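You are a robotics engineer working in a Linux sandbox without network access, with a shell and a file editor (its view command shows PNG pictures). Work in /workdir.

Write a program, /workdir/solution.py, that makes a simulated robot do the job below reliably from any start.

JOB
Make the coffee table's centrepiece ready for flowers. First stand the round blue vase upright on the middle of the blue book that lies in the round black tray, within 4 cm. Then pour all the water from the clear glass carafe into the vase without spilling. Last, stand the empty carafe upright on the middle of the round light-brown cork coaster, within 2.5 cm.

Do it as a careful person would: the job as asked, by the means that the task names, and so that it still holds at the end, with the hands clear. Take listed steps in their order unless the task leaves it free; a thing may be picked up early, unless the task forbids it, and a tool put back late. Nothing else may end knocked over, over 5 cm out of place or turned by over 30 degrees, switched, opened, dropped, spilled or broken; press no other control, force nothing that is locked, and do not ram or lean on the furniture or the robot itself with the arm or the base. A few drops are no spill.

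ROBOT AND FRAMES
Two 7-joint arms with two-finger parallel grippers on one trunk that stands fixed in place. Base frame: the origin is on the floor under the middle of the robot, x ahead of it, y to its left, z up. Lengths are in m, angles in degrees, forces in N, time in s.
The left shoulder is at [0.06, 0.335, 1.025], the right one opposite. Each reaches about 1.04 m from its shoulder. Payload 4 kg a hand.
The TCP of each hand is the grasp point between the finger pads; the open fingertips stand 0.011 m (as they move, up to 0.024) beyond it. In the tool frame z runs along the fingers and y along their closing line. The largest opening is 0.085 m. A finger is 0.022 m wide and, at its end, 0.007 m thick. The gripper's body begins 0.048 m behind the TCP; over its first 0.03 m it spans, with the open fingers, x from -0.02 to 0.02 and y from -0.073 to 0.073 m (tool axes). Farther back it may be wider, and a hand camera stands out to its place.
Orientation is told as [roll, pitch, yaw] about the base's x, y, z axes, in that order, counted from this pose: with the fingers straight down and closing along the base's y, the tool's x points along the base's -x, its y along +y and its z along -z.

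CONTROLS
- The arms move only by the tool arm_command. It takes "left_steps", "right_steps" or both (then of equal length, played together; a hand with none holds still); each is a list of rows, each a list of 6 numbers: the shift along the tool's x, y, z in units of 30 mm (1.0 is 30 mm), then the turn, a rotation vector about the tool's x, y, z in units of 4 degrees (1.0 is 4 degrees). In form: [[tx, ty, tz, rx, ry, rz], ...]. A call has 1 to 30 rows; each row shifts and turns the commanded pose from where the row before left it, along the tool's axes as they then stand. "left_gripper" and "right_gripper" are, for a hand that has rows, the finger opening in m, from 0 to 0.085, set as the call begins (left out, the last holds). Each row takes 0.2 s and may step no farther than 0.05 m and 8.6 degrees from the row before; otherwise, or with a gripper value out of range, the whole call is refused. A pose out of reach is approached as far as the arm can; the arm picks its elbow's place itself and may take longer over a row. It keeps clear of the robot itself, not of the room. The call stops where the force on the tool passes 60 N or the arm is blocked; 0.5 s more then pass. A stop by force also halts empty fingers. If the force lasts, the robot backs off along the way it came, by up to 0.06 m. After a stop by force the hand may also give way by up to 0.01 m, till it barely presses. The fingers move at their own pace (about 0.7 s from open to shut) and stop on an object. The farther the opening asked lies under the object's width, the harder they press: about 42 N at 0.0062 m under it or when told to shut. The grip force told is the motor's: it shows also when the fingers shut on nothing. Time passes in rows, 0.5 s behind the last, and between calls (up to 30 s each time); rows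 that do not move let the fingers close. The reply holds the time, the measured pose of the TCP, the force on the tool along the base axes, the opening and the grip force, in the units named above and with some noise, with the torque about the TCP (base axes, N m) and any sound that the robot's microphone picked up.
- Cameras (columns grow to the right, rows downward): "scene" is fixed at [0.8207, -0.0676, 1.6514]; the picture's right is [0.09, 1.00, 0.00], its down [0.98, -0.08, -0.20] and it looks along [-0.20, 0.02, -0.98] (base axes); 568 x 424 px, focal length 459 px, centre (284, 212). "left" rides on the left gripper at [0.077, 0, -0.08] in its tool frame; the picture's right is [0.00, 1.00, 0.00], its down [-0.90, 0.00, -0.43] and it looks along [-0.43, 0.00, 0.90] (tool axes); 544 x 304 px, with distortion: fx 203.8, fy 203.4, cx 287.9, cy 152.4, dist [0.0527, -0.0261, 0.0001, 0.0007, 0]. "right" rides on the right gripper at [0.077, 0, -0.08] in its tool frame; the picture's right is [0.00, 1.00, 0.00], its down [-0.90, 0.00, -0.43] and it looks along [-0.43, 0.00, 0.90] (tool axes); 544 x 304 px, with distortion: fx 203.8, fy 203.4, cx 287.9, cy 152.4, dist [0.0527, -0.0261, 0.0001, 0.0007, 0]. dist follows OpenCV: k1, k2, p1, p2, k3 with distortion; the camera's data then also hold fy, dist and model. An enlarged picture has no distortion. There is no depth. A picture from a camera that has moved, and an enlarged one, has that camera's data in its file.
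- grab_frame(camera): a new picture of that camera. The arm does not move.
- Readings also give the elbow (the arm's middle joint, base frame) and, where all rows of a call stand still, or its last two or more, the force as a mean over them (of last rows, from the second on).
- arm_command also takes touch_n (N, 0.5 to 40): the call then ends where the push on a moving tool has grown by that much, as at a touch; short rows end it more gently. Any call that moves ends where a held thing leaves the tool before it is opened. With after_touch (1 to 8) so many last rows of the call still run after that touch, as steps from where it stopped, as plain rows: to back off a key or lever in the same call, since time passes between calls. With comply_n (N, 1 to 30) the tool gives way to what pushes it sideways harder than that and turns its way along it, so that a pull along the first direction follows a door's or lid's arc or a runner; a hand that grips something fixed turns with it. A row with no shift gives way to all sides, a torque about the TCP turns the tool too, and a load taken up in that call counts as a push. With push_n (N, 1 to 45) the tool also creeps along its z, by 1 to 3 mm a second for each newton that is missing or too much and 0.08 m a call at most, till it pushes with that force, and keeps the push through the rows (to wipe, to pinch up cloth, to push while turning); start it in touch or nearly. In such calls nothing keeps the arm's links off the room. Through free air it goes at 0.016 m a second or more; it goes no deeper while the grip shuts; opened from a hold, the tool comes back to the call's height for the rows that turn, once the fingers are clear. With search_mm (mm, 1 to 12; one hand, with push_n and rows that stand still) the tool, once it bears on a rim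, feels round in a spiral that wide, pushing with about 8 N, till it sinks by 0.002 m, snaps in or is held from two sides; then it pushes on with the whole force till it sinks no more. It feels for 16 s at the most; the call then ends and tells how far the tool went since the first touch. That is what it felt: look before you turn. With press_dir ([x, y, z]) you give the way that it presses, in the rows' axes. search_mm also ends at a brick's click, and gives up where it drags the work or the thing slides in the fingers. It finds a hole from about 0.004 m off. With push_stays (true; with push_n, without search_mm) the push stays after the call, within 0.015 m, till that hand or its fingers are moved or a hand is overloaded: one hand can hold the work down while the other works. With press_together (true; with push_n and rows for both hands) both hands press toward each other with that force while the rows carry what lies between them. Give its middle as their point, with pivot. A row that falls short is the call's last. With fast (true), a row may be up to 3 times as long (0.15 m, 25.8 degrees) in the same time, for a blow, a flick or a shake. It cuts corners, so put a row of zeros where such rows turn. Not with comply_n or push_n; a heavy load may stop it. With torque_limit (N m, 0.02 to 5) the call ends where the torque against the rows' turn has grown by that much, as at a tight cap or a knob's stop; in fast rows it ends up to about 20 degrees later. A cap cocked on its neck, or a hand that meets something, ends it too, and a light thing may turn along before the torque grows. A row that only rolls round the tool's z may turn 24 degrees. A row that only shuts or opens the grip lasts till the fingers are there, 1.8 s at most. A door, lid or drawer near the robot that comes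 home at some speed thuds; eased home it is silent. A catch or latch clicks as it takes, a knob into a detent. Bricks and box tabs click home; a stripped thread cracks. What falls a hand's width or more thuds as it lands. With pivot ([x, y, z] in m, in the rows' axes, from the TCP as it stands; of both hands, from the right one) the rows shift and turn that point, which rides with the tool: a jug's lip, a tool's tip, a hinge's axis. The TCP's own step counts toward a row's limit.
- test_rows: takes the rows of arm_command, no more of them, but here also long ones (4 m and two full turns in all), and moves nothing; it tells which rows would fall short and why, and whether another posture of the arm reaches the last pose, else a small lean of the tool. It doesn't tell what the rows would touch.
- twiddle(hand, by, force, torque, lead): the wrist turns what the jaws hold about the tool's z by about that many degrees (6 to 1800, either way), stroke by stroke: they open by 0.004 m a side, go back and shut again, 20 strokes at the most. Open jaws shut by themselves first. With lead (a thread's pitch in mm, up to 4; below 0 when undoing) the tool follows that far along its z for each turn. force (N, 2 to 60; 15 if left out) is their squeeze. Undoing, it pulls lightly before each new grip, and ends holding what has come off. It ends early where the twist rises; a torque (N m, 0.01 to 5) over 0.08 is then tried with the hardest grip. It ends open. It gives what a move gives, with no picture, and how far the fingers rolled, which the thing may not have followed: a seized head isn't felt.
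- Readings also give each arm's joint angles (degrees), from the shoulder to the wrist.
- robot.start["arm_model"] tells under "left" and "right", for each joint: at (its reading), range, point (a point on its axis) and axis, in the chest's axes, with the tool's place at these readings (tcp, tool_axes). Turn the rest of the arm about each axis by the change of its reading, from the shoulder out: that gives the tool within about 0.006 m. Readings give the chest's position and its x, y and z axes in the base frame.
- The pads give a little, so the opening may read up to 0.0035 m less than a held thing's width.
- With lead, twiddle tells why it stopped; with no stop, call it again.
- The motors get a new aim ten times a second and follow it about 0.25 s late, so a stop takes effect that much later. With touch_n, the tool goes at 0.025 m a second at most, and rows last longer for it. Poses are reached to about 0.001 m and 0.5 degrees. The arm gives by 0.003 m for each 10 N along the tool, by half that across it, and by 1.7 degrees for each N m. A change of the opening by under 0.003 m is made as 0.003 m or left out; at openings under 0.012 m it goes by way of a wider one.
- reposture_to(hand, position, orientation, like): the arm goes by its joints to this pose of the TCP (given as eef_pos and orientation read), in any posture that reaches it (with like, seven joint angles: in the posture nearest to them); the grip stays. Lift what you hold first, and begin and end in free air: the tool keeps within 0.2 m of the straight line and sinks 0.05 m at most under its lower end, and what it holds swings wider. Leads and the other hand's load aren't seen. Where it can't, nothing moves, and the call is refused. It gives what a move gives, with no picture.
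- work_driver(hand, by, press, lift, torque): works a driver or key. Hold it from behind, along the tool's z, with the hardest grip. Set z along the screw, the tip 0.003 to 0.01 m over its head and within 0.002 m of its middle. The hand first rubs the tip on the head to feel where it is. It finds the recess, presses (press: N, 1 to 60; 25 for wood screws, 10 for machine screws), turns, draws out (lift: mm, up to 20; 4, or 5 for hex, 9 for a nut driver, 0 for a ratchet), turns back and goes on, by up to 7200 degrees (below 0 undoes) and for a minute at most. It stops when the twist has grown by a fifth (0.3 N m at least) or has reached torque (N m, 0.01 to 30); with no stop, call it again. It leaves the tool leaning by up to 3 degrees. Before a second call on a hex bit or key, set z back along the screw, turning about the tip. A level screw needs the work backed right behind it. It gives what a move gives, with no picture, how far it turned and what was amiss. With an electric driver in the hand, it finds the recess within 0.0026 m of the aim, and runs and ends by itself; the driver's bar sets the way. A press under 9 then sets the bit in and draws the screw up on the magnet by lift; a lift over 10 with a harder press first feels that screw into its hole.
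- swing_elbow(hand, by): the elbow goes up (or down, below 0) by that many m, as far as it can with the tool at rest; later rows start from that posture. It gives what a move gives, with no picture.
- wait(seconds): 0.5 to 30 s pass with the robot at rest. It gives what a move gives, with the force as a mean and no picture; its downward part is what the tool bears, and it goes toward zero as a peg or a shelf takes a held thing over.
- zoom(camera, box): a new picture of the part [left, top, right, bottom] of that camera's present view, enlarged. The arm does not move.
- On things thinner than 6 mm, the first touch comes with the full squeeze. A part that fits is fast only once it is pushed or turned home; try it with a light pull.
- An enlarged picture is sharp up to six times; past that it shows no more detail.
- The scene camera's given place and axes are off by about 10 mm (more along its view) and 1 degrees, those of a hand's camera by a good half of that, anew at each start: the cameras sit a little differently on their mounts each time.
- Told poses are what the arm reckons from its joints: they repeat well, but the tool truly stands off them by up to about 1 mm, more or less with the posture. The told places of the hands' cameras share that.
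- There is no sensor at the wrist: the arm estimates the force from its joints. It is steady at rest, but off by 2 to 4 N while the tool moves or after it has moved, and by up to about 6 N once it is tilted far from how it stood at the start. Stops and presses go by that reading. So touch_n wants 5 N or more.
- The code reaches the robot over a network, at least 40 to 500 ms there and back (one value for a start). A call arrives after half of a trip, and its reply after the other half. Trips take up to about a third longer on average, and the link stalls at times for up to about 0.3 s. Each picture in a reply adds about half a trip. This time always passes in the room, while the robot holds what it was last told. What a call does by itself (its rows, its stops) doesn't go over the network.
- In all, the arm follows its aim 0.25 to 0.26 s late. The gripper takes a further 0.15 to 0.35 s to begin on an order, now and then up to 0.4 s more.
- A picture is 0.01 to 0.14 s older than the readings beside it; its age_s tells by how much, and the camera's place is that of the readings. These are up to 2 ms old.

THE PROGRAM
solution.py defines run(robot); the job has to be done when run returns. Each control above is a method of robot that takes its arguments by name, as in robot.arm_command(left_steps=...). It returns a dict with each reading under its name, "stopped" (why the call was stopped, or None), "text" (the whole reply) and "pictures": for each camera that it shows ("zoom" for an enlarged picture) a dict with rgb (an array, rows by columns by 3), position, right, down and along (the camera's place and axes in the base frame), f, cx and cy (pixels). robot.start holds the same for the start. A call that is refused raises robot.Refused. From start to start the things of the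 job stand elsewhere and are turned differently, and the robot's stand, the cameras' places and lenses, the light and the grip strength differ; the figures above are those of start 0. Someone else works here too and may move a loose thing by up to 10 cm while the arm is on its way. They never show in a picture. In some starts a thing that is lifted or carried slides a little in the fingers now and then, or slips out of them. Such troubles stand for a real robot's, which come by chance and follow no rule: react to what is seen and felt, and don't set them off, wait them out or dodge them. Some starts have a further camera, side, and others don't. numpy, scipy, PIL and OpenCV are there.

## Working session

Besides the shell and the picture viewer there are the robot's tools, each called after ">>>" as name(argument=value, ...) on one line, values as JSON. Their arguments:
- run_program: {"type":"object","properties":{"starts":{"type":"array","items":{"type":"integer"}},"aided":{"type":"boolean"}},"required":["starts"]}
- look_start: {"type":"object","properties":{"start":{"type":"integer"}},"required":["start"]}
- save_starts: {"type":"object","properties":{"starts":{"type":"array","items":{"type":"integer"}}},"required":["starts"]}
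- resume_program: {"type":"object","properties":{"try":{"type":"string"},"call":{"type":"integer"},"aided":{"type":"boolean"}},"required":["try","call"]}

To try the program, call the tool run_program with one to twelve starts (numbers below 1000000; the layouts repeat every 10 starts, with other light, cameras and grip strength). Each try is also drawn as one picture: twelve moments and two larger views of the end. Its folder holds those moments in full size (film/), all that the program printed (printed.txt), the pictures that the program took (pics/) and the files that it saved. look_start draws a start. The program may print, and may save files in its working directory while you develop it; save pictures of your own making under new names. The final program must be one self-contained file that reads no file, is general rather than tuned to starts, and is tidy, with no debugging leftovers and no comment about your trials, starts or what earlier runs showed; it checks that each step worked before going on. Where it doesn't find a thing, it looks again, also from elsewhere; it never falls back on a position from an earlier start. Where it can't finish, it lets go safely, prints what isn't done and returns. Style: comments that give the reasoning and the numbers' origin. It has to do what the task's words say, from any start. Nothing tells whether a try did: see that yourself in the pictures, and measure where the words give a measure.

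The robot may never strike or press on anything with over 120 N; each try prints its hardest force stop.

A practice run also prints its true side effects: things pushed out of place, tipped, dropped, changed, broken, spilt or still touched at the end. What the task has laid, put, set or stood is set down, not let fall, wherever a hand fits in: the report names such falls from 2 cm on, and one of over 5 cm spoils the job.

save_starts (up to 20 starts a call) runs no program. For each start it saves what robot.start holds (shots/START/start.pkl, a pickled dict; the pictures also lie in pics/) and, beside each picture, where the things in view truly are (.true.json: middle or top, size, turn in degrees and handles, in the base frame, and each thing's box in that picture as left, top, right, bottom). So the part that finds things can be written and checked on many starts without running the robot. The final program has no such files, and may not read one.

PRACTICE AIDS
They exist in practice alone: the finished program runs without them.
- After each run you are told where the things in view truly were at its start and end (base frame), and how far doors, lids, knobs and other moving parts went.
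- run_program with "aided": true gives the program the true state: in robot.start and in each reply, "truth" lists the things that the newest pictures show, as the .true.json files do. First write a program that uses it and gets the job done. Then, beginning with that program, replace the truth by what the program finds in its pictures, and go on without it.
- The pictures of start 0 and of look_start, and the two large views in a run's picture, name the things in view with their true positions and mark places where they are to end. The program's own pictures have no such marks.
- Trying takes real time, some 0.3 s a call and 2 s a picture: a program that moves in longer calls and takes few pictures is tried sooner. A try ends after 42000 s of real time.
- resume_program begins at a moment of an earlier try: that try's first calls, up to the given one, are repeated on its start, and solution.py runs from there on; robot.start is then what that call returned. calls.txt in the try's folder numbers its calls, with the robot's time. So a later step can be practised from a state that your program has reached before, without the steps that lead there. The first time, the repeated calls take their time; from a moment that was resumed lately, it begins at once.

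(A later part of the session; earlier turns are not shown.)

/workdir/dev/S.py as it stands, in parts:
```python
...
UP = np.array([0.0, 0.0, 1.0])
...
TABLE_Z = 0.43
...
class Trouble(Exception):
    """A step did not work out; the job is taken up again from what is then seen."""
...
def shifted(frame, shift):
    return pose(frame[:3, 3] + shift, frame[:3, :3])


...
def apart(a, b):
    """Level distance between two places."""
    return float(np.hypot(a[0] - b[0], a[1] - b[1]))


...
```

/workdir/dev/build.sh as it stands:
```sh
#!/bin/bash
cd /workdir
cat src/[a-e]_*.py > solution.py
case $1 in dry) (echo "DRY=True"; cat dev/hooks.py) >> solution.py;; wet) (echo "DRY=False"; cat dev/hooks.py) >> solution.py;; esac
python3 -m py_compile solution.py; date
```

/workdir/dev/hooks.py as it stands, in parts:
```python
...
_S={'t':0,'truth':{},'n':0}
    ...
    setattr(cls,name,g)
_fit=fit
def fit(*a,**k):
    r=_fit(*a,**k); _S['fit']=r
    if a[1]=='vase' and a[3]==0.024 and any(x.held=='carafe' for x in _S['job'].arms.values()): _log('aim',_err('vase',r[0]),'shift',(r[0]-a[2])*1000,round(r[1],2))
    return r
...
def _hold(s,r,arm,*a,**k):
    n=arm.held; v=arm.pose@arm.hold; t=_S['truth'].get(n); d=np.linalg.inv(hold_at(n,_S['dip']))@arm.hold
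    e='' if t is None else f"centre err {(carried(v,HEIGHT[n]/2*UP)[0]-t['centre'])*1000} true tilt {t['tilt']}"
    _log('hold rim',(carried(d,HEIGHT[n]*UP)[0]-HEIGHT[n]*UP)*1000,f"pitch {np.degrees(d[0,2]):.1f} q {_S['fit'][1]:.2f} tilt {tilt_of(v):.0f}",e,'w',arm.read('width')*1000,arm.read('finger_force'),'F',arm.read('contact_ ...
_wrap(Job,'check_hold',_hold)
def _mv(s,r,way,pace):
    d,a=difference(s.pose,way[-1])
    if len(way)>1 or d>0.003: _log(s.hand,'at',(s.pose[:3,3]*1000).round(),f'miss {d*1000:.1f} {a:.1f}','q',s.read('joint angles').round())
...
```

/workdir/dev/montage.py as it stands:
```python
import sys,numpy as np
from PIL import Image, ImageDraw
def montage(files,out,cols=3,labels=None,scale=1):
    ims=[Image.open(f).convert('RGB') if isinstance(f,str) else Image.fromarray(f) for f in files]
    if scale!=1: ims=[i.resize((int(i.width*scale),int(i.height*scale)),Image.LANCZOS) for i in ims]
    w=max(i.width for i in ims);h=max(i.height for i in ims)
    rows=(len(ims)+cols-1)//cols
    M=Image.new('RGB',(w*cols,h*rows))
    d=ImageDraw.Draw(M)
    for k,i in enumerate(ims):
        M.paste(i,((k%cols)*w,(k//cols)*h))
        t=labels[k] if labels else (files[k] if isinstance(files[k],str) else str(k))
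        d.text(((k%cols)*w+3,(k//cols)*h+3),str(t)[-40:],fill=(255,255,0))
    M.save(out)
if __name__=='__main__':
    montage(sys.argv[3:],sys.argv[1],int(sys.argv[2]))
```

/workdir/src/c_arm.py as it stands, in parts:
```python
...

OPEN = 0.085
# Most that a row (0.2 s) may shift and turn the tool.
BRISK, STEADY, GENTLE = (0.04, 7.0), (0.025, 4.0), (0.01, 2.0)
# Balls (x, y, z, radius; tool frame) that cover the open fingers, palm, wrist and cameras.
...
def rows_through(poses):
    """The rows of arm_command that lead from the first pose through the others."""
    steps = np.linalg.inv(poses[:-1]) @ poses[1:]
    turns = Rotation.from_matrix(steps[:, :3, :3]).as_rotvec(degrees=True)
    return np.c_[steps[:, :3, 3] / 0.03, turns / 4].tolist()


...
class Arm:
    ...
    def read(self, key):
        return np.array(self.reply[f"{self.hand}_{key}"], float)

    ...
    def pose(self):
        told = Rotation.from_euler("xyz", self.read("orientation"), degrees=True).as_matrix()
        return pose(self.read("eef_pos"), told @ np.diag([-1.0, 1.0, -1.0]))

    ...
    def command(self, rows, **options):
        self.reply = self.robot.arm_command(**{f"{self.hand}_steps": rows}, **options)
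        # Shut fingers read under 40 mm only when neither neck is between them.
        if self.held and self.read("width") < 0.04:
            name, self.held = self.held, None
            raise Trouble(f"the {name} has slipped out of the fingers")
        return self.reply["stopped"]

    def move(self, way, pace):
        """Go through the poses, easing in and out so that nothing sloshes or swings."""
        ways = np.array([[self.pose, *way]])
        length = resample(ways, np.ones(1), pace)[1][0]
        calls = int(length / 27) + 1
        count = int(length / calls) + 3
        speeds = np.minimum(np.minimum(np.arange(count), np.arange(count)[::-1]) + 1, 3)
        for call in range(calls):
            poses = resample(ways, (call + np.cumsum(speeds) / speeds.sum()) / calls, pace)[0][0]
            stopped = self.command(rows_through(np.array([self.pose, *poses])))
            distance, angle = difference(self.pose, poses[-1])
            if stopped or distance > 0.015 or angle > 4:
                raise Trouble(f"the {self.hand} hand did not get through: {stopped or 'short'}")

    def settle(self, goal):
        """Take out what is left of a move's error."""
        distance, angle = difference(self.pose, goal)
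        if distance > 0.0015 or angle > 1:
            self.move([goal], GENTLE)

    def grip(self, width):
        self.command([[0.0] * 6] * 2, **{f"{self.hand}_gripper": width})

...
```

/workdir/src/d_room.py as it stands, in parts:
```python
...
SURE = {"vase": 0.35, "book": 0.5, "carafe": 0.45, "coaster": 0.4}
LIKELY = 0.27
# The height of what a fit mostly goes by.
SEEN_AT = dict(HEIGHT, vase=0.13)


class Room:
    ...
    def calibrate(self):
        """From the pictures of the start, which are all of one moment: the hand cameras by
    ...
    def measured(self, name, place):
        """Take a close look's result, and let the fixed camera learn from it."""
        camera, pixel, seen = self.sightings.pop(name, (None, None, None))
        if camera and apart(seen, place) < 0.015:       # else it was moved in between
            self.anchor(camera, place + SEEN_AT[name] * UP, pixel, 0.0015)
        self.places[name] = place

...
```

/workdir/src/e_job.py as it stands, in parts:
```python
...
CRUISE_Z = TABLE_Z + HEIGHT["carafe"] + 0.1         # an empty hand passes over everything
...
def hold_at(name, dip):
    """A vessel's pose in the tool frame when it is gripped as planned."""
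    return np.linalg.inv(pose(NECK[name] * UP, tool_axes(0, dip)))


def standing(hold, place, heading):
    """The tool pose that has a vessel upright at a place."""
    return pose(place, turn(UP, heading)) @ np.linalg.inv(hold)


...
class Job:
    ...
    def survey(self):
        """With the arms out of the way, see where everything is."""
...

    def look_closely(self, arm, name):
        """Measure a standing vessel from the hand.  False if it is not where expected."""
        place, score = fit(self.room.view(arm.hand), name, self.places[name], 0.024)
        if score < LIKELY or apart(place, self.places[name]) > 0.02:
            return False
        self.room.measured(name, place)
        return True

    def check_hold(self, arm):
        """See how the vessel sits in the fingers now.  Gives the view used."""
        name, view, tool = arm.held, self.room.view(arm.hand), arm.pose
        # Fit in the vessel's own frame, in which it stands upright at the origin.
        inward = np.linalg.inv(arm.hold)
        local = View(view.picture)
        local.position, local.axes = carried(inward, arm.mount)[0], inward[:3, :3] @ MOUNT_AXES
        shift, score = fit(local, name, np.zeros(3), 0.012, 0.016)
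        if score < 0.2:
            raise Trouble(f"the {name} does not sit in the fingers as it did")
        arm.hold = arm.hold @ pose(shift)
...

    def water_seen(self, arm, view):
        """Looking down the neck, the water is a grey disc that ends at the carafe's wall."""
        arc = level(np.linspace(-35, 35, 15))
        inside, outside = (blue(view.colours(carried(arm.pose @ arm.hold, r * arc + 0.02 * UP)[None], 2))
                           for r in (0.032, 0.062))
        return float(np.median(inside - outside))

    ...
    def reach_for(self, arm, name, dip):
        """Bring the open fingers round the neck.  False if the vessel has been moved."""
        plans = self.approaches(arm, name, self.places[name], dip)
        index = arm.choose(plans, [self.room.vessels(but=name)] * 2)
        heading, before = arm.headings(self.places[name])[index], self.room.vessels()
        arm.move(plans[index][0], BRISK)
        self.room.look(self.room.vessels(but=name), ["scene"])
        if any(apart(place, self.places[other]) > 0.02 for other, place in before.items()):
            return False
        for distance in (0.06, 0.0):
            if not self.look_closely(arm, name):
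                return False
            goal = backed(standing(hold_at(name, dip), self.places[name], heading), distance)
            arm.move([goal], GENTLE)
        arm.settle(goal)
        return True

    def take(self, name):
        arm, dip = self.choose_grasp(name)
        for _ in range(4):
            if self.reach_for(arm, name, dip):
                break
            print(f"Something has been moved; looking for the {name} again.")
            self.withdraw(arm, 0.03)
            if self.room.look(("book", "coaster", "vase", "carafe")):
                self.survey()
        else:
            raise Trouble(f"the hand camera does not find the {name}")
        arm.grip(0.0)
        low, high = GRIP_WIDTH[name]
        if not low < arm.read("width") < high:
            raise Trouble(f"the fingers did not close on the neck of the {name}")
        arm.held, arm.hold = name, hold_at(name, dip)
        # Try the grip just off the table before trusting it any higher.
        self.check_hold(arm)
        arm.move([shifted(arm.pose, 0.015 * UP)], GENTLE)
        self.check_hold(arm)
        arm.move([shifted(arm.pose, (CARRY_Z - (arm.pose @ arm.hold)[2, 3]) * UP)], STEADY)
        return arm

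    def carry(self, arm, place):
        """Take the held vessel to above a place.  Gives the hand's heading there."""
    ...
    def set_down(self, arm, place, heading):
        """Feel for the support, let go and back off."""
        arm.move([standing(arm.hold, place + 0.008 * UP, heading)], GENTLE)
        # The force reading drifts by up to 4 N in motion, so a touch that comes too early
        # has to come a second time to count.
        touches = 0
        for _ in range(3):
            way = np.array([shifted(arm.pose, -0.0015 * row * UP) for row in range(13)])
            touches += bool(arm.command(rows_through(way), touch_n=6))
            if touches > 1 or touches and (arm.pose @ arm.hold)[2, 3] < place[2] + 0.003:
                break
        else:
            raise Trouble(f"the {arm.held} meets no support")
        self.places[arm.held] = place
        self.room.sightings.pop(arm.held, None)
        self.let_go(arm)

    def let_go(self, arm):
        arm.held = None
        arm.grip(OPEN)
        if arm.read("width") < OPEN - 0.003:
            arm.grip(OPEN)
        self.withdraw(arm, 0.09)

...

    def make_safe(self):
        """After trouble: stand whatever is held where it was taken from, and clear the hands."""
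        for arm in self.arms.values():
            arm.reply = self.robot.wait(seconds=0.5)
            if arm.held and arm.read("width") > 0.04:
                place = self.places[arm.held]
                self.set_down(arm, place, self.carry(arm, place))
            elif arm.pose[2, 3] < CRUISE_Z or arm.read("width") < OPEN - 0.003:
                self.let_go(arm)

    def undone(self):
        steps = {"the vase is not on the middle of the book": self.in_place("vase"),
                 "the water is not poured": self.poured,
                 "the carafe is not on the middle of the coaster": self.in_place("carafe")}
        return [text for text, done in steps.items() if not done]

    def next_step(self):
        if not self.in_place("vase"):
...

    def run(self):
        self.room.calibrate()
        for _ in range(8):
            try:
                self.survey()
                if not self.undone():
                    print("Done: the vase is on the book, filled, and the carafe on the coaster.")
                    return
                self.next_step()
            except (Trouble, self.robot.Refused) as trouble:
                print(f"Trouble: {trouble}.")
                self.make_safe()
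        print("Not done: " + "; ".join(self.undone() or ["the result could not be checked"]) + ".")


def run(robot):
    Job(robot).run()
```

```bash
cd /workdir && python3 - <<'E'
s=open('src/e_job.py').read()
def sub(a,b,new):
    global s
    i=s.index(a); j=s.index(b,i); s=s[:i]+new+s[j:]
sub('    def look_closely','    def water_seen','''    def look_closely(self, arm, name):
        """Measure a standing vessel from the hand.  False if it is not where expected."""
        place, score = fit(self.room.view(arm.hand), name, self.places[name], 0.024)
        if score < CLOSE_UP or apart(place, self.places[name]) > 0.02:
            return False
        self.room.measured(name, place)
        return True

    def check_hold(self, arm):
        """See how the vessel sits in the fingers now.  Gives the view used."""
        view = self.room.view(arm.hand)
        hold, score = fit_hold(view.picture, arm.mount, arm.held, arm.hold)
        if score < IN_HAND:
            raise Trouble(f"the {arm.held} does not sit in the fingers as it did")
        arm.hold = hold
        return view

''')
sub('        for distance in (0.06, 0.0):','    def take','''        # A push of 2 N at the neck tips a vessel, less than the arm can feel.  So look every
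        # few centimetres, and once more before the fingers shut.
        (*_, watch), (near, grasp) = plans[index]
        high, low = (watch - grasp)[:3, 3], (near - grasp)[:3, 3]
        for offset in ((high + low) / 2, low, low / 2, 0):
            if not self.look_closely(arm, name):
                return False
            grasp = standing(hold_at(name, dip), self.places[name], heading)
            arm.move([shifted(grasp, offset)], GENTLE, touch_n=12)
        if not self.look_closely(arm, name):
            return False
        arm.settle(standing(hold_at(name, dip), self.places[name], heading))
        return True

''')
sub('    def make_safe','    def undone','''    def make_safe(self):
        """After trouble: stand whatever is held where it was taken from, or failing that on
        what is below it, and clear the hands."""
        for arm in self.arms.values():
            arm.reply = self.robot.wait(seconds=0.5)
            try:
                if arm.held and arm.read("width") > LEAST_WIDTH:
                    place = self.places[arm.held]
                    self.set_down(arm, place, self.carry(arm, place))
            except Trouble as trouble:
                print(f"Trouble: {trouble}.")
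                if arm.held:
                    arm.feel_down(arm.pose[2, 3] - TABLE_Z - 0.1, 8)
            if arm.pose[2, 3] < CRUISE_Z - 0.01 or arm.read("width") < OPEN - 0.003:
                self.let_go(arm)

''')
s=s.replace('''            way = np.array([shifted(arm.pose, -0.0015 * row * UP) for row in range(13)])
            touches += bool(arm.command(rows_through(way), touch_n=6))
''','''            touches += arm.feel_down(0.018, 6)
''')
sub('    def run(self)','def run(robot)','''    def run(self):
        """Do whichever step is the first still open, until a last look shows none.  Two
        rounds do the job; the others are for whatever goes wrong."""
        mishaps = (Trouble, self.robot.Refused)
        self.room.calibrate()
        for rounds_left in reversed(range(9)):
            try:
                self.survey()
                if not self.undone():
                    print("Done: the vase is on the book, filled, and the carafe on the coaster.")
                    return
                if rounds_left:
                    self.next_step()
            except mishaps as trouble:
                print(f"Trouble: {trouble}.")
                try:
                    self.make_safe()
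                except mishaps as trouble:
                    print(f"Trouble: {trouble}.")
                    break
        print("Not done: " + "; ".join(self.undone() or ["the result could not be checked"]) + ".")


''')
open('src/e_job.py','w').write(s)

s=open('src/c_arm.py').read()
s=s.replace('''OPEN = 0.085
''','''OPEN = 0.085
LEAST_WIDTH = 0.04                  # fingers nearer than this have neither neck between them
''')
s=s.replace('''        # Shut fingers read under 40 mm only when neither neck is between them.
        if self.held and self.read("width") < 0.04:''','''        if self.held and self.read("width") < LEAST_WIDTH:''')
s=s.replace('def move(self, way, pace):','def move(self, way, pace, **options):').replace('self.command(rows_through(np.array([self.pose, *poses])))','self.command(rows_through(np.array([self.pose, *poses])), **options)')
s=s.replace('''    def grip(self''','''    def feel_down(self, depth, force):
        """Sink straight down.  True if something pushed back with that force on the way."""
        depths = np.linspace(0, depth, min(round(depth / 0.0015), 30) + 1)
        way = np.array([shifted(self.pose, -down * UP) for down in depths])
        return bool(self.command(rows_through(way), touch_n=force))

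    def grip(self''')
open('src/c_arm.py','w').write(s)
s=open('src/d_room.py').read()
s=s.replace('''LIKELY = 0.27
''','''LIKELY = 0.27
# Close to the hand an outline is long and nothing else resembles it (0.14 at most); in the
# grip even less (0.08), while the carafe's rim against the black tray falls to 0.25.
CLOSE_UP, IN_HAND = 0.22, 0.14
''')
open('src/d_room.py','w').write(s)
s=open('dev/hooks.py').read()
s=s.replace("def _mv(s,r,way,pace):","def _mv(s,r,way,pace,**k):")
s=s.replace("_fit=fit\n","""_fh=fit_hold
def fit_hold(*a):
    r=_fh(*a); _S['fit']=r; return r
_fit=fit
""").replace('''f"pitch {np.degrees(d[0,2]):.1f} q''','''f"lean {np.degrees(d[:2,2])} q''').replace("'w',arm.read('width')*1000","'w',(arm.read('width')*1000).round(1)")
open('dev/hooks.py','w').write(s)
E
dev/build.sh dry; nproc
```

```text
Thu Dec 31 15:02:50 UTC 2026
2
```

>>> run_program(starts=[2,3,4,9], aided=true)

```text
start 2: the program ran to its end; ended at 127 s after 83 calls; force stops 0; side effects: none; picture: runs/011_start2/film.png
truly, at the start (base frame, m): round vase middle [0.493, -0.318, 0.525], turned -167.0 degrees; hardback book middle [0.611, 0.2, 0.446], turned 28.0 degrees; carafe middle [0.667, -0.294, 0.555], turned -27.0 degrees; coaster middle [0.608, -0.149, 0.433], turned 23.0 degrees
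truly, at the end (base frame, m): round vase middle [0.609, 0.199, 0.552], turned -155.0 degrees; hardback book middle [0.611, 0.2, 0.446], turned 28.0 degrees; carafe middle [0.615, -0.149, 0.561], turned -87.0 degrees; coaster middle [0.608, -0.149, 0.433], turned 23.0 degrees
truly, parts that move: blue book cover turns from 0 (shut) to 178 (open) degrees: -0 at the start, -0 to -0 on the way, -0 at the end

start 3: the program ran to its end; ended at 186 s after 133 calls; force stops 0; side effects: none; picture: runs/011_start3/film.png
truly, at the start (base frame, m): round vase middle [0.406, -0.227, 0.525], turned -48.0 degrees; hardback book middle [0.645, 0.289, 0.446], turned 28.0 degrees; carafe middle [0.865, -0.214, 0.555], turned -12.0 degrees; coaster middle [0.698, -0.054, 0.433], turned 126.0 degrees
truly, at the end (base frame, m): round vase middle [0.643, 0.295, 0.552], turned 36.0 degrees; hardback book middle [0.645, 0.289, 0.446], turned 28.0 degrees; carafe middle [0.697, -0.051, 0.561], turned -53.0 degrees; coaster middle [0.697, -0.053, 0.433], turned 126.0 degrees
truly, parts that move: blue book cover turns from 0 (shut) to 178 (open) degrees: -0 at the start, -0 to -0 on the way, -0 at the end

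start 4: the program ran to its end; ended at 129 s after 80 calls; force stops 0; side effects: none; picture: runs/011_start4/film.png
truly, at the start (base frame, m): round vase middle [0.475, -0.333, 0.525], turned 102.0 degrees; hardback book middle [0.645, 0.205, 0.446], turned 28.0 degrees; carafe middle [0.919, -0.135, 0.555], turned 24.0 degrees; coaster middle [0.548, -0.121, 0.433], turned -8.0 degrees
truly, at the end (base frame, m): round vase middle [0.635, 0.2, 0.552], turned 78.0 degrees; hardback book middle [0.645, 0.205, 0.446], turned 28.0 degrees; carafe middle [0.556, -0.119, 0.561], turned -40.0 degrees; coaster middle [0.548, -0.121, 0.433], turned -8.0 degrees
truly, parts that move: blue book cover turns from 0 (shut) to 178 (open) degrees: -0 at the start, -0 to -0 on the way, -0 at the end

start 9: the program ran to its end; ended at 131 s after 84 calls; force stops 0; side effects: none; picture: runs/011_start9/film.png
truly, at the start (base frame, m): round vase middle [0.518, 0.035, 0.525], turned 6.0 degrees; hardback book middle [0.645, 0.418, 0.446], turned 28.0 degrees; carafe middle [0.688, 0.037, 0.555], turned -179.0 degrees; coaster middle [0.581, -0.147, 0.433], turned 159.0 degrees
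truly, at the end (base frame, m): round vase middle [0.656, 0.397, 0.552], turned 48.0 degrees; hardback book middle [0.645, 0.418, 0.446], turned 28.0 degrees; carafe middle [0.585, -0.146, 0.561], turned -177.0 degrees; coaster middle [0.581, -0.147, 0.433], turned 160.0 degrees
truly, parts that move: blue book cover turns from 0 (shut) to 178 (open) degrees: -0 at the start, -0 to -0 on the way, -0 at the end
```

```bash
cd /workdir && for s in 3 9; do echo == $s; grep -v '^ *$' runs/011_start$s/printed.txt | cut -c1-190; done
```

```text
== 3
[  0   0.0] mounts [array([-3.2,  4.7,  7.1]), array([11.8,  2.1,  0. ])]
[  3  19.6] look book err [0. 2. 0.] coaster err [3.6 1.6 0. ] vase err [ 0.5 -1.5 -0. ] carafe err [ 4.  3. -0.]  
[  3  19.6] GRASP vase left 45
[  5  27.5] left at [ 460. -172.  676.] miss 0.9 0.3 q [ 11. 102. -87.  50.  52.  70.  84.]
[  6  27.5] look carafe err [ 4.  3. -0.]  
[  7  27.5] close vase True err [-2.5 -1.3 -0. ] 0.59
[  9  30.2] close vase True err [-1.5 -1.3 -0. ] 0.58
[ 11  32.1] close vase True err [-1. -1. -0.] 0.53
[ 13  34.1] close vase True err [-1.2 -1.  -0. ] 0.58
[ 15  36.2] close vase True err [-1.2 -1.3 -0. ] 0.55
[ 17  38.4] hold rim [ 0.2  0.3 -1.9] lean [-0.4  0.7] q 0.69 tilt 1 centre err [-1.8 -1.3 -1.1] true tilt 0 w 73.2 25.4 F [-1.9 -0.7  1.8]
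[ 19  40.0] hold rim [ 0.2  0.3 -1.9] lean [-0.4  0.7] q 0.70 tilt 1 centre err [-2.2 -1.3 -1.6] true tilt 1 w 73.2 25.9 F [-1.7 -2.  -7. ]
[ 21  42.5] look book err [-0.3  2.8  0. ]  
[ 22  42.5] look carafe err [ 3.   1.5 -0. ]  
[ 24  49.1] left at [644. 291. 743.] miss 2.2 0.4 q [-49.  75. -57. 102.  71.  11.  13.]
[ 25  49.1] look book err [0.7 1.3 0. ]  
[ 26  49.1] hold rim [ 4.1  0.1 -2.6] lean [1.8 0.4] q 0.68 tilt 2 centre err [ 1.6 -2.4 -0.6] true tilt 3 w 72.4 24.1 F [ 1.   1.2 -6.5]
[ 28  51.3] hold rim [ 4.1  0.1 -2.6] lean [1.8 0.4] q 0.67 tilt 0 centre err [ 1.3 -1.6 -0.2] true tilt 0 w 72.4 24.3 F [ 0.3 -1.  -6.7]
[ 30  55.2] arm_command ['stopped in row 9 (left hand): the force on the tool changed by as much as was asked; the commanded pose now li']
[ 30  55.2] release foot [644.2 292.9 457. ] [0.457, 0.648] F [ 1.   0.2 -3.6]
[ 35  63.8] look book err [0.  2.3 0. ] coaster err [2.4 1.  0. ] vase err [-3.5  7.  -0. ] carafe err [ 3.   1.5 -0. ]  
[ 35  63.8] GRASP carafe right 30
[ 37  69.4] right at [ 781. -250.  730.] miss 0.5 0.2 q [-21.  73. -28.  96.  23. -34.  23.]
[ 38  69.4] look vase err [-3.5  7.  -0. ]  
[ 39  69.4] close carafe True err [-0.8  0.  -0. ] 0.55
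[ 41  72.0] close carafe True err [-0.3 -0.8 -0. ] 0.51
[ 43  74.6] close carafe True err [-0.3 -1.  -0. ] 0.48
[ 45  76.6] close carafe True err [-0.3 -1.  -0. ] 0.44
[ 47  78.9] close carafe False err [ 2.7  2.3 -0. ] 0.19
Something has been moved; looking for the carafe again.
[ 50  82.5] look book err [-0.2 -0.7  0. ] coaster err [ 1.1 -0.8  0. ] vase err [-4.  4. -0.] carafe err [-0.5  0.5 -0. ]  
[ 52  85.2] right at [ 770. -228.  730.] miss 0.3 0.1 q [ -5.  69. -19. 101.  -4. -49.  21.]
[ 53  85.2] look vase err [-4.  4. -0.]  
[ 54  85.2] close carafe True err [-0.2  0.  -0. ] 0.51
[ 56  87.9] close carafe True err [-0.8 -0.5 -0. ] 0.51
[ 58  90.5] close carafe True err [-0.2 -0.5 -0. ] 0.48
[ 60  92.5] close carafe True err [ 0.2 -1.  -0. ] 0.46
[ 62  94.8] close carafe True err [ 3. -2. -0.] 0.23
[ 65  98.2] hold rim [ 0.1 -1.1  1.7] lean [ 3.1 -1.2] q 0.37 tilt 4 centre err [-3.8  0.9  1.8] true tilt 1 w 56.8 25.3 F [0.2 1.6 0.6]
[ 67  99.9] hold rim [ 0.3 -1.1  1.7] lean [ 3.3 -1.2] q 0.37 tilt 4 centre err [-4.1  0.8  2.5] true tilt 1 w 56.8 26.4 F [ 0.9 -1.  -7.7]
[ 69 102.1] hold rim [-0.1 -0.9  1.7] lean [ 2.6 -0.7] q 0.39 tilt 3 centre err [-3.  -0.6  2.3] true tilt 0 w 56.8 25.6 F [ 0.5 -0.5 -5.7]
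[ 69 102.1] water 0.229
[ 70 102.1] look book err [ 0.  -0.7  0. ] vase err [-3.5  4.  -0. ]  
[ 72 107.6] right at [611. 158. 774.] miss 1.2 0.4 q [ 42.  67. -21.  93. -45. -58.  32.]
[ 73 107.6] look book err [ 2.8 -1.5  0. ] vase err [-3.  5. -0.]  
[ 73 107.6] style [ 60.   77.7 162.7]
[ 74 107.6] dry pour ok True
[ 76 113.5] right at [ 868. -217.  771.] miss 3.5 0.6 q [ -1.  68. -15.  82.  -8. -30.  22.]
[ 77 113.5] hold rim [ 0.1 -0.7  1.4] lean [ 2.9 -0.5] q 0.40 tilt 3 centre err [-4.1 -0.6  1.4] true tilt 0 w 56.8 26.0 F [ 0.6 -0.1 -6.2]
[ 77 113.5] water 0.235
[ 78 113.5] look coaster err [ 1.1 -0.8  0. ]  
[ 79 113.5] look vase err [-3.5  4.  -0. ]  
[ 81 117.3] right at [701. -55. 769.] miss 1.3 0.4 q [ 36.  68. -14.  84. -75. -64.  35.]
[ 83 117.3] look coaster err [ 1.  -0.9  0. ]  
[ 84 117.3] hold rim [-0.9 -0.6  1.4] lean [0.7 0.5] q 0.40 tilt 2 centre err [-0.6 -0.7  1.3] true tilt 3 w 56.8 25.6 F [ 0.4 -0.6 -4.8]
[ 86 119.8] hold rim [-5.2 -0.1 -0.1] lean [-10.9   0.9] q 0.25 tilt 12 centre err [18.7 -9.1  2.4] true tilt 1 w 56.8 26.0 F [ 1.6  0.3 -5.4]
[ 88 124.4] arm_command ['stopped in row 7 (right hand): the force on the tool changed by as much as was asked; the commanded pose now l']
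[ 89 125.9] arm_command ['stopped in row 5 (right hand): the force on the tool changed by as much as was asked; the commanded pose now l']
[ 89 125.9] release foot [699.8 -54.1 440.1] [0.432, 0.701] F [ 0.2 -0.1 -0.6]
[ 91 131.6] TRUTH MOVED carafe [0.68, -0.045, 0.566] [0.639, -0.033, 0.56] 9
[ 94 140.4] look book err [ 0.  -0.7  0. ] coaster err [ 0.  -0.9 -1. ] vase err [-3.5  4.  -0. ] carafe err [-20.5   8.   -5. ]  
[ 94 140.4] GRASP carafe right 30
[ 96 146.3] right at [ 569. -107.  728.] miss 1.7 0.3 q [-29.  76. -38. 115.  52. -30.  32.]
[ 97 146.3] look vase err [-3.5  4.  -0. ]  
[ 98 146.3] close carafe True err [-17.5   7.8  -5. ] 0.22
[100 149.0] close carafe True err [-17.5   7.   -5. ] 0.26
[102 151.6] close carafe True err [-16.7   7.2  -5. ] 0.36
[104 153.7] close carafe True err [-16.7   7.   -5. ] 0.42
[106 155.7] close carafe True err [-8.7  8.5 -5. ] 0.29
[108 159.0] TRUTH MOVED carafe [0.639, -0.032, 0.56] [0.632, -0.027, 0.56] 3
[109 159.0] hold rim [1.3 2.7 3.4] lean [1.7 2.4] q 0.43 tilt 3 centre err [ 0.5 -2.2  0.3] true tilt 3 w 58.8 26.3 F [ 2.6 -0.3  1.9]
[111 161.3] hold rim [ 0.4 -0.2 -5.5] lean [0.7 0.5] q 0.42 tilt 1 centre err [-0.3 -1.6  1.6] true tilt 1 w 59.6 25.3 F [ 0.9  1.9 -7.6]
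[113 163.7] look coaster err [ 4.  -2.4  0. ]  
[114 163.7] look vase err [-1.5  2.5 -0. ]  
[116 166.4] right at [701. -54. 774.] miss 0.9 0.2 q [ -8.  67. -32. 104.  17. -37.  28.]
[120 166.4] look coaster err [ 4.  -2.4  0. ] MISSING ['coaster']
[121 166.4] hold rim [ 0.6 -0.  -5.5] lean [0.7 1. ] q 0.46 tilt 0 centre err [-0.4 -0.2  1.4] true tilt 1 w 59.6 25.1 F [ 0.6  1.4 -7.4]
[123 169.9] hold rim [ 0.7  0.1 -6. ] lean [0.2 2.1] q 0.39 tilt 1 centre err [ 2.6 -2.3  0.9] true tilt 1 w 59.6 24.7 F [ 1.4  0.5 -6.4]
[125 173.8] arm_command ['stopped in row 9 (right hand): the force on the tool changed by as much as was asked; the commanded pose now l']
[125 173.8] release foot [700.9 -55.3 437.7] [0.435, 0.688] F [ 0.9  2.5 -3. ]
[133 184.8] look book err [ 1.2 -3.   0. ] coaster err [ 4.  -2.4  0. ] vase err [-1.5  2.  -0. ] carafe err [ 0. -0. -0.] MISSING ['coaster']
Done: the vase is on the book, filled, and the carafe on the coaster.
real 315 cpu 13
== 9
[  0   0.0] mounts [array([ 1.5,  4.9, -1.1]), array([9.4, 0.9, 4.3])]
[  3  20.5] look book err [ 3.5 -5.7  0. ] coaster err [ 3.6 -0.3  0. ] vase err [ 1.5 -2.  -0. ] carafe err [ 1. -1. -0.]  
[  3  20.5] GRASP vase left 45
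[  5  27.0] left at [500. 108. 677.] miss 3.8 0.5 q [-32.  80. -48. 111.  69.   2.  27.]
[  6  27.0] look carafe err [ 1. -1. -0.]  
[  7  27.0] close vase True err [ 1.  0. -0.] 0.65
[  9  30.2] close vase True err [ 0.2  0.3 -0. ] 0.63
[ 11  32.4] close vase True err [-0.   0.5 -0. ] 0.57
[ 13  34.7] close vase True err [-0.5  0.3 -0. ] 0.53
[ 15  37.0] close vase True err [-1.5 -0.5 -0. ] 0.51
[ 17  39.4] hold rim [ 1.3 -0.6 -0.8] lean [ 0.4 -0.7] q 0.73 tilt 1 centre err [ 0.5 -0.   0.3] true tilt 0 w 72.8 43.4 F [-0.8 -0.6  4.5]
[ 19  41.3] hold rim [ 1.3 -0.6 -0.8] lean [ 0.4 -0.7] q 0.74 tilt 1 centre err [0.6 0.2 0.3] true tilt 0 w 72.8 42.8 F [ 0.9 -1.6 -6.1]
[ 21  43.9] look book err [ 3.7 -4.5  0. ]  
[ 22  43.9] look carafe err [ 1.  0. -0.]  
[ 24  49.8] left at [648. 414. 740.] miss 0.4 0.2 q [-62.  78. -59. 100.  64.  14.  20.]
[ 25  49.8] look book err [ 3.8 -4.5  0. ]  
[ 26  49.8] hold rim [13.5 -0.8 -2.8] lean [ 5.  -1.1] q 0.54 tilt 5 centre err [0.  1.  0.5] true tilt 5 w 70.9 42.9 F [ 0.8  1.4 -7.6]
[ 28  52.5] hold rim [18.6 -1.5 -2.2] lean [ 8.2 -2.9] q 0.53 tilt 4 centre err [-3.2  7.2  1. ] true tilt 3 w 69.9 40.2 F [ 1.1 -0.2 -9. ]
[ 30  56.2] arm_command ['stopped in row 6 (left hand): the force on the tool changed by as much as was asked; the commanded pose now li']
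[ 31  57.7] arm_command ['stopped in row 4 (left hand): the force on the tool changed by as much as was asked; the commanded pose now li']
[ 31  57.7] release foot [650.3 412.3 460.8] [0.451, 0.66] F [ 2.2 -1.8 -2.2]
[ 32  59.6] TRUTH MOVED vase [0.652, 0.407, 0.556] [0.656, 0.397, 0.552] 0
[ 36  67.5] look book err [ 4.3 -4.5  0. ] coaster err [3.  1.6 0. ] vase err [ 1.5 -3.  -0. ] carafe err [ 1.  0. -0.]  
[ 36  67.5] GRASP carafe left 30
[ 38  73.7] left at [636. 115. 728.] miss 1.8 0.2 q [-28.  77. -40. 106.  53. -24.  25.]
[ 39  73.7] look vase err [ 1.5 -3.5 -0. ]  
[ 40  73.7] close carafe True err [-0.7  1.3 -0. ] 0.6
[ 42  76.7] close carafe True err [-1.   0.5 -0. ] 0.55
[ 44  79.5] close carafe True err [-1.2  0.8 -0. ] 0.51
[ 46  81.8] close carafe True err [-1.7  0.3 -0. ] 0.5
[ 48  84.2] close carafe True err [-0.7 -1.2 -0. ] 0.33
[ 51  88.2] hold rim [ 0.8 -0.5 -0. ] lean [1.2 0. ] q 0.45 tilt 2 centre err [-2.1  1.   0.3] true tilt 0 w 57.2 43.6 F [2.1 1.1 0.4]
[ 53  90.0] hold rim [ 0.8 -0.3 -0. ] lean [1.2 0.2] q 0.45 tilt 2 centre err [-2.5  0.4  0.5] true tilt 0 w 57.2 43.3 F [ 1.2 -0.5 -6. ]
[ 55  92.5] hold rim [ 0.8 -0.3 -0. ] lean [1.2 0.5] q 0.47 tilt 2 centre err [-2.9  0.4  0.9] true tilt 0 w 57.2 43.8 F [ 1.7  2.  -7.2]
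[ 55  92.5] water 0.275
[ 56  92.5] look book err [ 2.2 -5.   0. ] vase err [-0.5 -4.  -0. ]  
[ 58  99.3] left at [669. 248. 775.] miss 0.5 0.1 q [ 30.  62.  -3. 102. -76. -58.  19.]
[ 59  99.3] look book err [ 2.5 -4.5  0. ] vase err [-0.5 -4.  -0. ]  
[ 59  99.3] style [ 60.   95.7 180.7]
[ 60  99.3] dry pour ok True
[ 62 105.8] left at [687.  36. 769.] miss 0.6 0.3 q [-17.  73. -43.  96.  46. -18.  20.]
[ 63 105.8] hold rim [ 3.6 -0.3 -0.3] lean [3.1 0.2] q 0.51 tilt 3 centre err [-1.5 -0.4 -0.6] true tilt 2 w 56.8 42.1 F [ 1.   0.3 -5.9]
[ 63 105.8] water 0.258
[ 64 105.8] look coaster err [2.5 2.4 0. ]  
[ 65 105.8] look vase err [-0.5 -4.  -0. ]  
[ 67 109.8] left at [ 583. -144.  770.] miss 0.5 0.6 q [ 11.  69. -32. 103.  19. -39.  28.]
[ 71 109.8] look coaster err [2.5 2.4 0. ] MISSING ['coaster']
[ 72 109.8] hold rim [ 3.6 -0.5 -0.3] lean [ 3.1 -0.2] q 0.48 tilt 1 centre err [-1.1  0.7  0.4] true tilt 1 w 56.8 41.2 F [ 2.   0.2 -6.4]
[ 74 113.5] hold rim [ 6.7 -0.3 -0.6] lean [ 6. -0.] q 0.41 tilt 3 centre err [-0.3  0.7  0.2] true tilt 2 w 56.4 39.9 F [ 0.1  0.9 -5.1]
[ 76 117.8] arm_command ['stopped in row 9 (left hand): the force on the tool changed by as much as was asked; the commanded pose now li']
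[ 76 117.8] release foot [ 584.5 -144.4  436.6] [0.436, 0.687] F [ 1.9 -1.2 -2.4]
[ 84 128.9] look book err [ 2.2 -5.   0. ] coaster err [2.5 2.4 0. ] vase err [-0.5 -3.5 -0. ] carafe err [ 0.5  4.  -0. ] MISSING ['coaster']
Done: the vase is on the book, filled, and the carafe on the coaster.
real 272 cpu 9
```

```bash
cd /workdir && for s in 2 4; do echo == $s; grep -v '^ *$' runs/011_start$s/printed.txt | grep -E 'hold|release|TRUTH|Trouble|False|GRASP|style|mounts'| cut -c1-150; done; grep -n -E '^ *(47|65|84|86)\b' runs/011_start3/calls.txt | cut -c1-200; ls runs/011_start3/pics | grep right.png | tr '\n' ' '
```

```text
== 2
[  0   0.0] mounts [array([ 4.3,  1.1, -9. ]), array([ 2.4, -0.2, -1.3])]
[  3  18.2] GRASP vase right 45
[ 17  35.1] hold rim [ 0.5 -0.1 -0.8] lean [ 0.4 -0.4] q 0.67 tilt 0 centre err [ 0.5  1.2 -0.2] true tilt 0 w 73.3 43.2 F [-1.4 -0.9  2.5]
[ 19  36.9] hold rim [ 0.5 -0.1 -0.8] lean [ 0.4 -0.4] q 0.67 tilt 1 centre err [ 0.5  1.1 -0.1] true tilt 0 w 73.3 43.5 F [-0.7 -1.6 -5.9]
[ 26  46.2] hold rim [ 0.7 -0.1 -0.8] lean [-0.  -0.4] q 0.74 tilt 0 centre err [0.9 2.2 0.3] true tilt 0 w 73.3 43.6 F [ 0.6 -2.5 -6.7]
[ 28  49.4] hold rim [ 0.2 -0.1 -0.8] lean [-0.4 -0.4] q 0.71 tilt 0 centre err [ 0.1  2.4 -0.1] true tilt 0 w 73.3 43.6 F [ 0.2 -2.9 -5.8]
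[ 30  53.6] release foot [609.5 201.8 457. ] [0.457, 0.647] F [ 0.5 -1.5 -2.1]
[ 35  65.1] GRASP carafe right 30
[ 50  83.9] hold rim [ 1.2 -0.9  0.5] lean [ 2.4 -0.7] q 0.42 tilt 2 centre err [-0.7 -0.8  0.3] true tilt 0 w 57.1 43.4 F [-1.1 -1.2  1.6]
[ 52  85.6] hold rim [ 1.2 -0.9  0.5] lean [ 2.4 -0.7] q 0.43 tilt 2 centre err [-0.4 -0.5  0.2] true tilt 0 w 57.1 42.9 F [-0.1 -2.8 -4.3]
[ 54  88.2] hold rim [ 0.9 -1.1  0.5] lean [ 2.1 -1.2] q 0.38 tilt 2 centre err [-1.   0.4 -0.2] true tilt 0 w 57.1 42.9 F [-1.7 -2.8 -4.6]
[ 58  93.6] style [ 60.  104.5 159.5]
[ 62  98.7] hold rim [ 1.2 -1.1  0.4] lean [ 2.4 -1.2] q 0.38 tilt 2 centre err [-1.5 -0.3  0.2] true tilt 0 w 57.1 42.6 F [ 0.  -1.7 -5.7]
[ 71 104.5] hold rim [ 1.4 -0.2  0.4] lean [ 2.6 -0.2] q 0.45 tilt 1 centre err [-0.5  0.7  1.7] true tilt 2 w 57.1 43.3 F [ 2.  -1.4 -5.5]
[ 73 108.0] hold rim [ 1.2 -0.2  0.5] lean [ 2.4 -0.2] q 0.45 tilt 0 centre err [-1.5 -0.3  0.2] true tilt 2 w 57.1 43.3 F [ 1.8 -2.2 -4.6]
[ 75 112.1] release foot [ 609.6 -147.7  437.8] [0.435, 0.69] F [ 0.7 -2.5 -2. ]
[ 76 113.7] TRUTH MOVED carafe [0.609, -0.148, 0.562] [0.615, -0.149, 0.561] 0
== 4
[  0   0.0] mounts [array([-0.8,  1.1, -3. ]), array([ 3. , -6.6,  3.2])]
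[  3  18.9] GRASP vase right 55
[ 17  35.8] hold rim [ 1.4  0.5 -1.1] lean [0.7 0.4] q 0.62 tilt 1 centre err [ 0.4 -0.4 -0.7] true tilt 0 w 73.7 38.2 F [-0.5 -0.3  3.2]
[ 19  38.1] hold rim [  0.7  -0.1 -16.9] lean [0.4 0. ] q 0.61 tilt 0 centre err [ 0.9 -0.3 -0.1] true tilt 0 w 74.1 38.6 F [-1.7  0.7  3.9]
[ 26  47.9] hold rim [ -4.2  -0.1 -26.7] lean [-6.4 -1.1] q 0.47 tilt 7 centre err [4.2 4.8 0.1] true tilt 2 w 73.7 38.4 F [ 0.2  0.3 -7.1]
[ 28  50.9] hold rim [ -3.4  -0.  -30.9] lean [-9.3 -3.9] q 0.48 tilt 4 centre err [3.2 4.8 0. ] true tilt 3 w 73.7 38.9 F [-0.6  0.2 -7.3]
[ 30  55.2] release foot [640.9 208.  458.8] [0.454, 0.656] F [-0.7 -0.5 -3.9]
[ 31  57.4] TRUTH MOVED vase [0.638, 0.205, 0.555] [0.635, 0.2, 0.552] 0
[ 35  67.3] GRASP carafe right 30
[ 50  86.3] hold rim [-0.9  0.1  0.5] lean [ 0.7 -0.5] q 0.49 tilt 1 centre err [-0.5  0.   0.7] true tilt 0 w 57.4 38.0 F [-1.  -0.4 -2. ]
[ 52  88.7] hold rim [-0.9  0.1  0.5] lean [ 0.7 -0.5] q 0.49 tilt 1 centre err [0.2 0.5 0.9] true tilt 0 w 57.4 38.3 F [-0.7  0.3 -7.2]
[ 54  91.7] hold rim [-1.1  0.5  0.5] lean [0.5 0.2] q 0.47 tilt 1 centre err [ 0.6 -0.4  0.8] true tilt 0 w 57.4 38.3 F [-0.8  0.1 -7.7]
[ 58  97.1] style [ 60.   88.3 173.3]
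[ 62 101.4] hold rim [-1.1  0.5  0.5] lean [0.5 0.2] q 0.48 tilt 0 centre err [-0.2 -0.7  1. ] true tilt 0 w 57.4 38.3 F [-1.3  1.6 -7.2]
[ 68 106.6] hold rim [4.3 0.9 0.5] lean [5. 1.] q 0.34 tilt 4 centre err [-1.3  0.2  1.3] true tilt 3 w 56.2 36.9 F [ 0.7  0.4 -8.8]
[ 70 109.0] hold rim [4.5 0.9 0.8] lean [5.7 1. ] q 0.38 tilt 1 centre err [-2.2  1.5  0.6] true tilt 1 w 56.2 36.9 F [ 0.  -0.2 -8.7]
[ 72 112.8] release foot [ 550.2 -116.5  438.4] [0.435, 0.69] F [ 1.5 -0.7 -3.5]
[ 73 114.2] TRUTH MOVED carafe [0.552, -0.117, 0.562] [0.556, -0.119, 0.561] 0
47:47 78.9 s grab_frame
65:65 98.2 s grab_frame
84:84 117.7 s grab_frame
86:86 119.9 s grab_frame
000_right.png 048_right.png 050_right.png 053_right.png 055_right.png 057_right.png 065_right.png 067_right.png 070_right.png 072_right.png 074_right.png 078_right.png 080_right.png 083_right.png 092_right.png 099_right.png 101_right.png 116_right.png 118_right.png 120_right.png 122_right.png 125_right.png 128_right.png 130_right.png 139_right.png 140_right.png 142_right.png 153_right.png 
```

```bash
cd /workdir && P=runs/011_start3/pics; python3 - <<'E'
import sys; sys.path.insert(0,'dev')
from montage import montage
import glob
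P='runs/011_start3/pics/'
print(sorted(glob.glob('runs/011_start4/pics/*right.png')))
r=sorted(glob.glob('runs/011_start4/pics/*right.png'))
montage([P+f+'_right.png' for f in ('057','078','099','101')]+r[8:10],'dev/m1.png',2,scale=1.6)
E
```

```text
['runs/011_start4/pics/000_right.png', 'runs/011_start4/pics/010_right.png', 'runs/011_start4/pics/012_right.png', 'runs/011_start4/pics/014_right.png', 'runs/011_start4/pics/017_right.png', 'runs/011_start4/pics/019_right.png', 'runs/011_start4/pics/021_right.png', 'runs/011_start4/pics/024_right.png', 'runs/011_start4/pics/032_right.png', 'runs/011_start4/pics/034_right.png', 'runs/011_start4/pics/049_right.png', 'runs/011_start4/pics/051_right.png', 'runs/011_start4/pics/054_right.png', 'runs/011_start4/pics/056_right.png', 'runs/011_start4/pics/058_right.png', 'runs/011_start4/pics/062_right.png', 'runs/011_start4/pics/064_right.png', 'runs/011_start4/pics/067_right.png', 'runs/011_start4/pics/076_right.png', 'runs/011_start4/pics/082_right.png', 'runs/011_start4/pics/084_right.png', 'runs/011_start4/pics/097_right.png']
```

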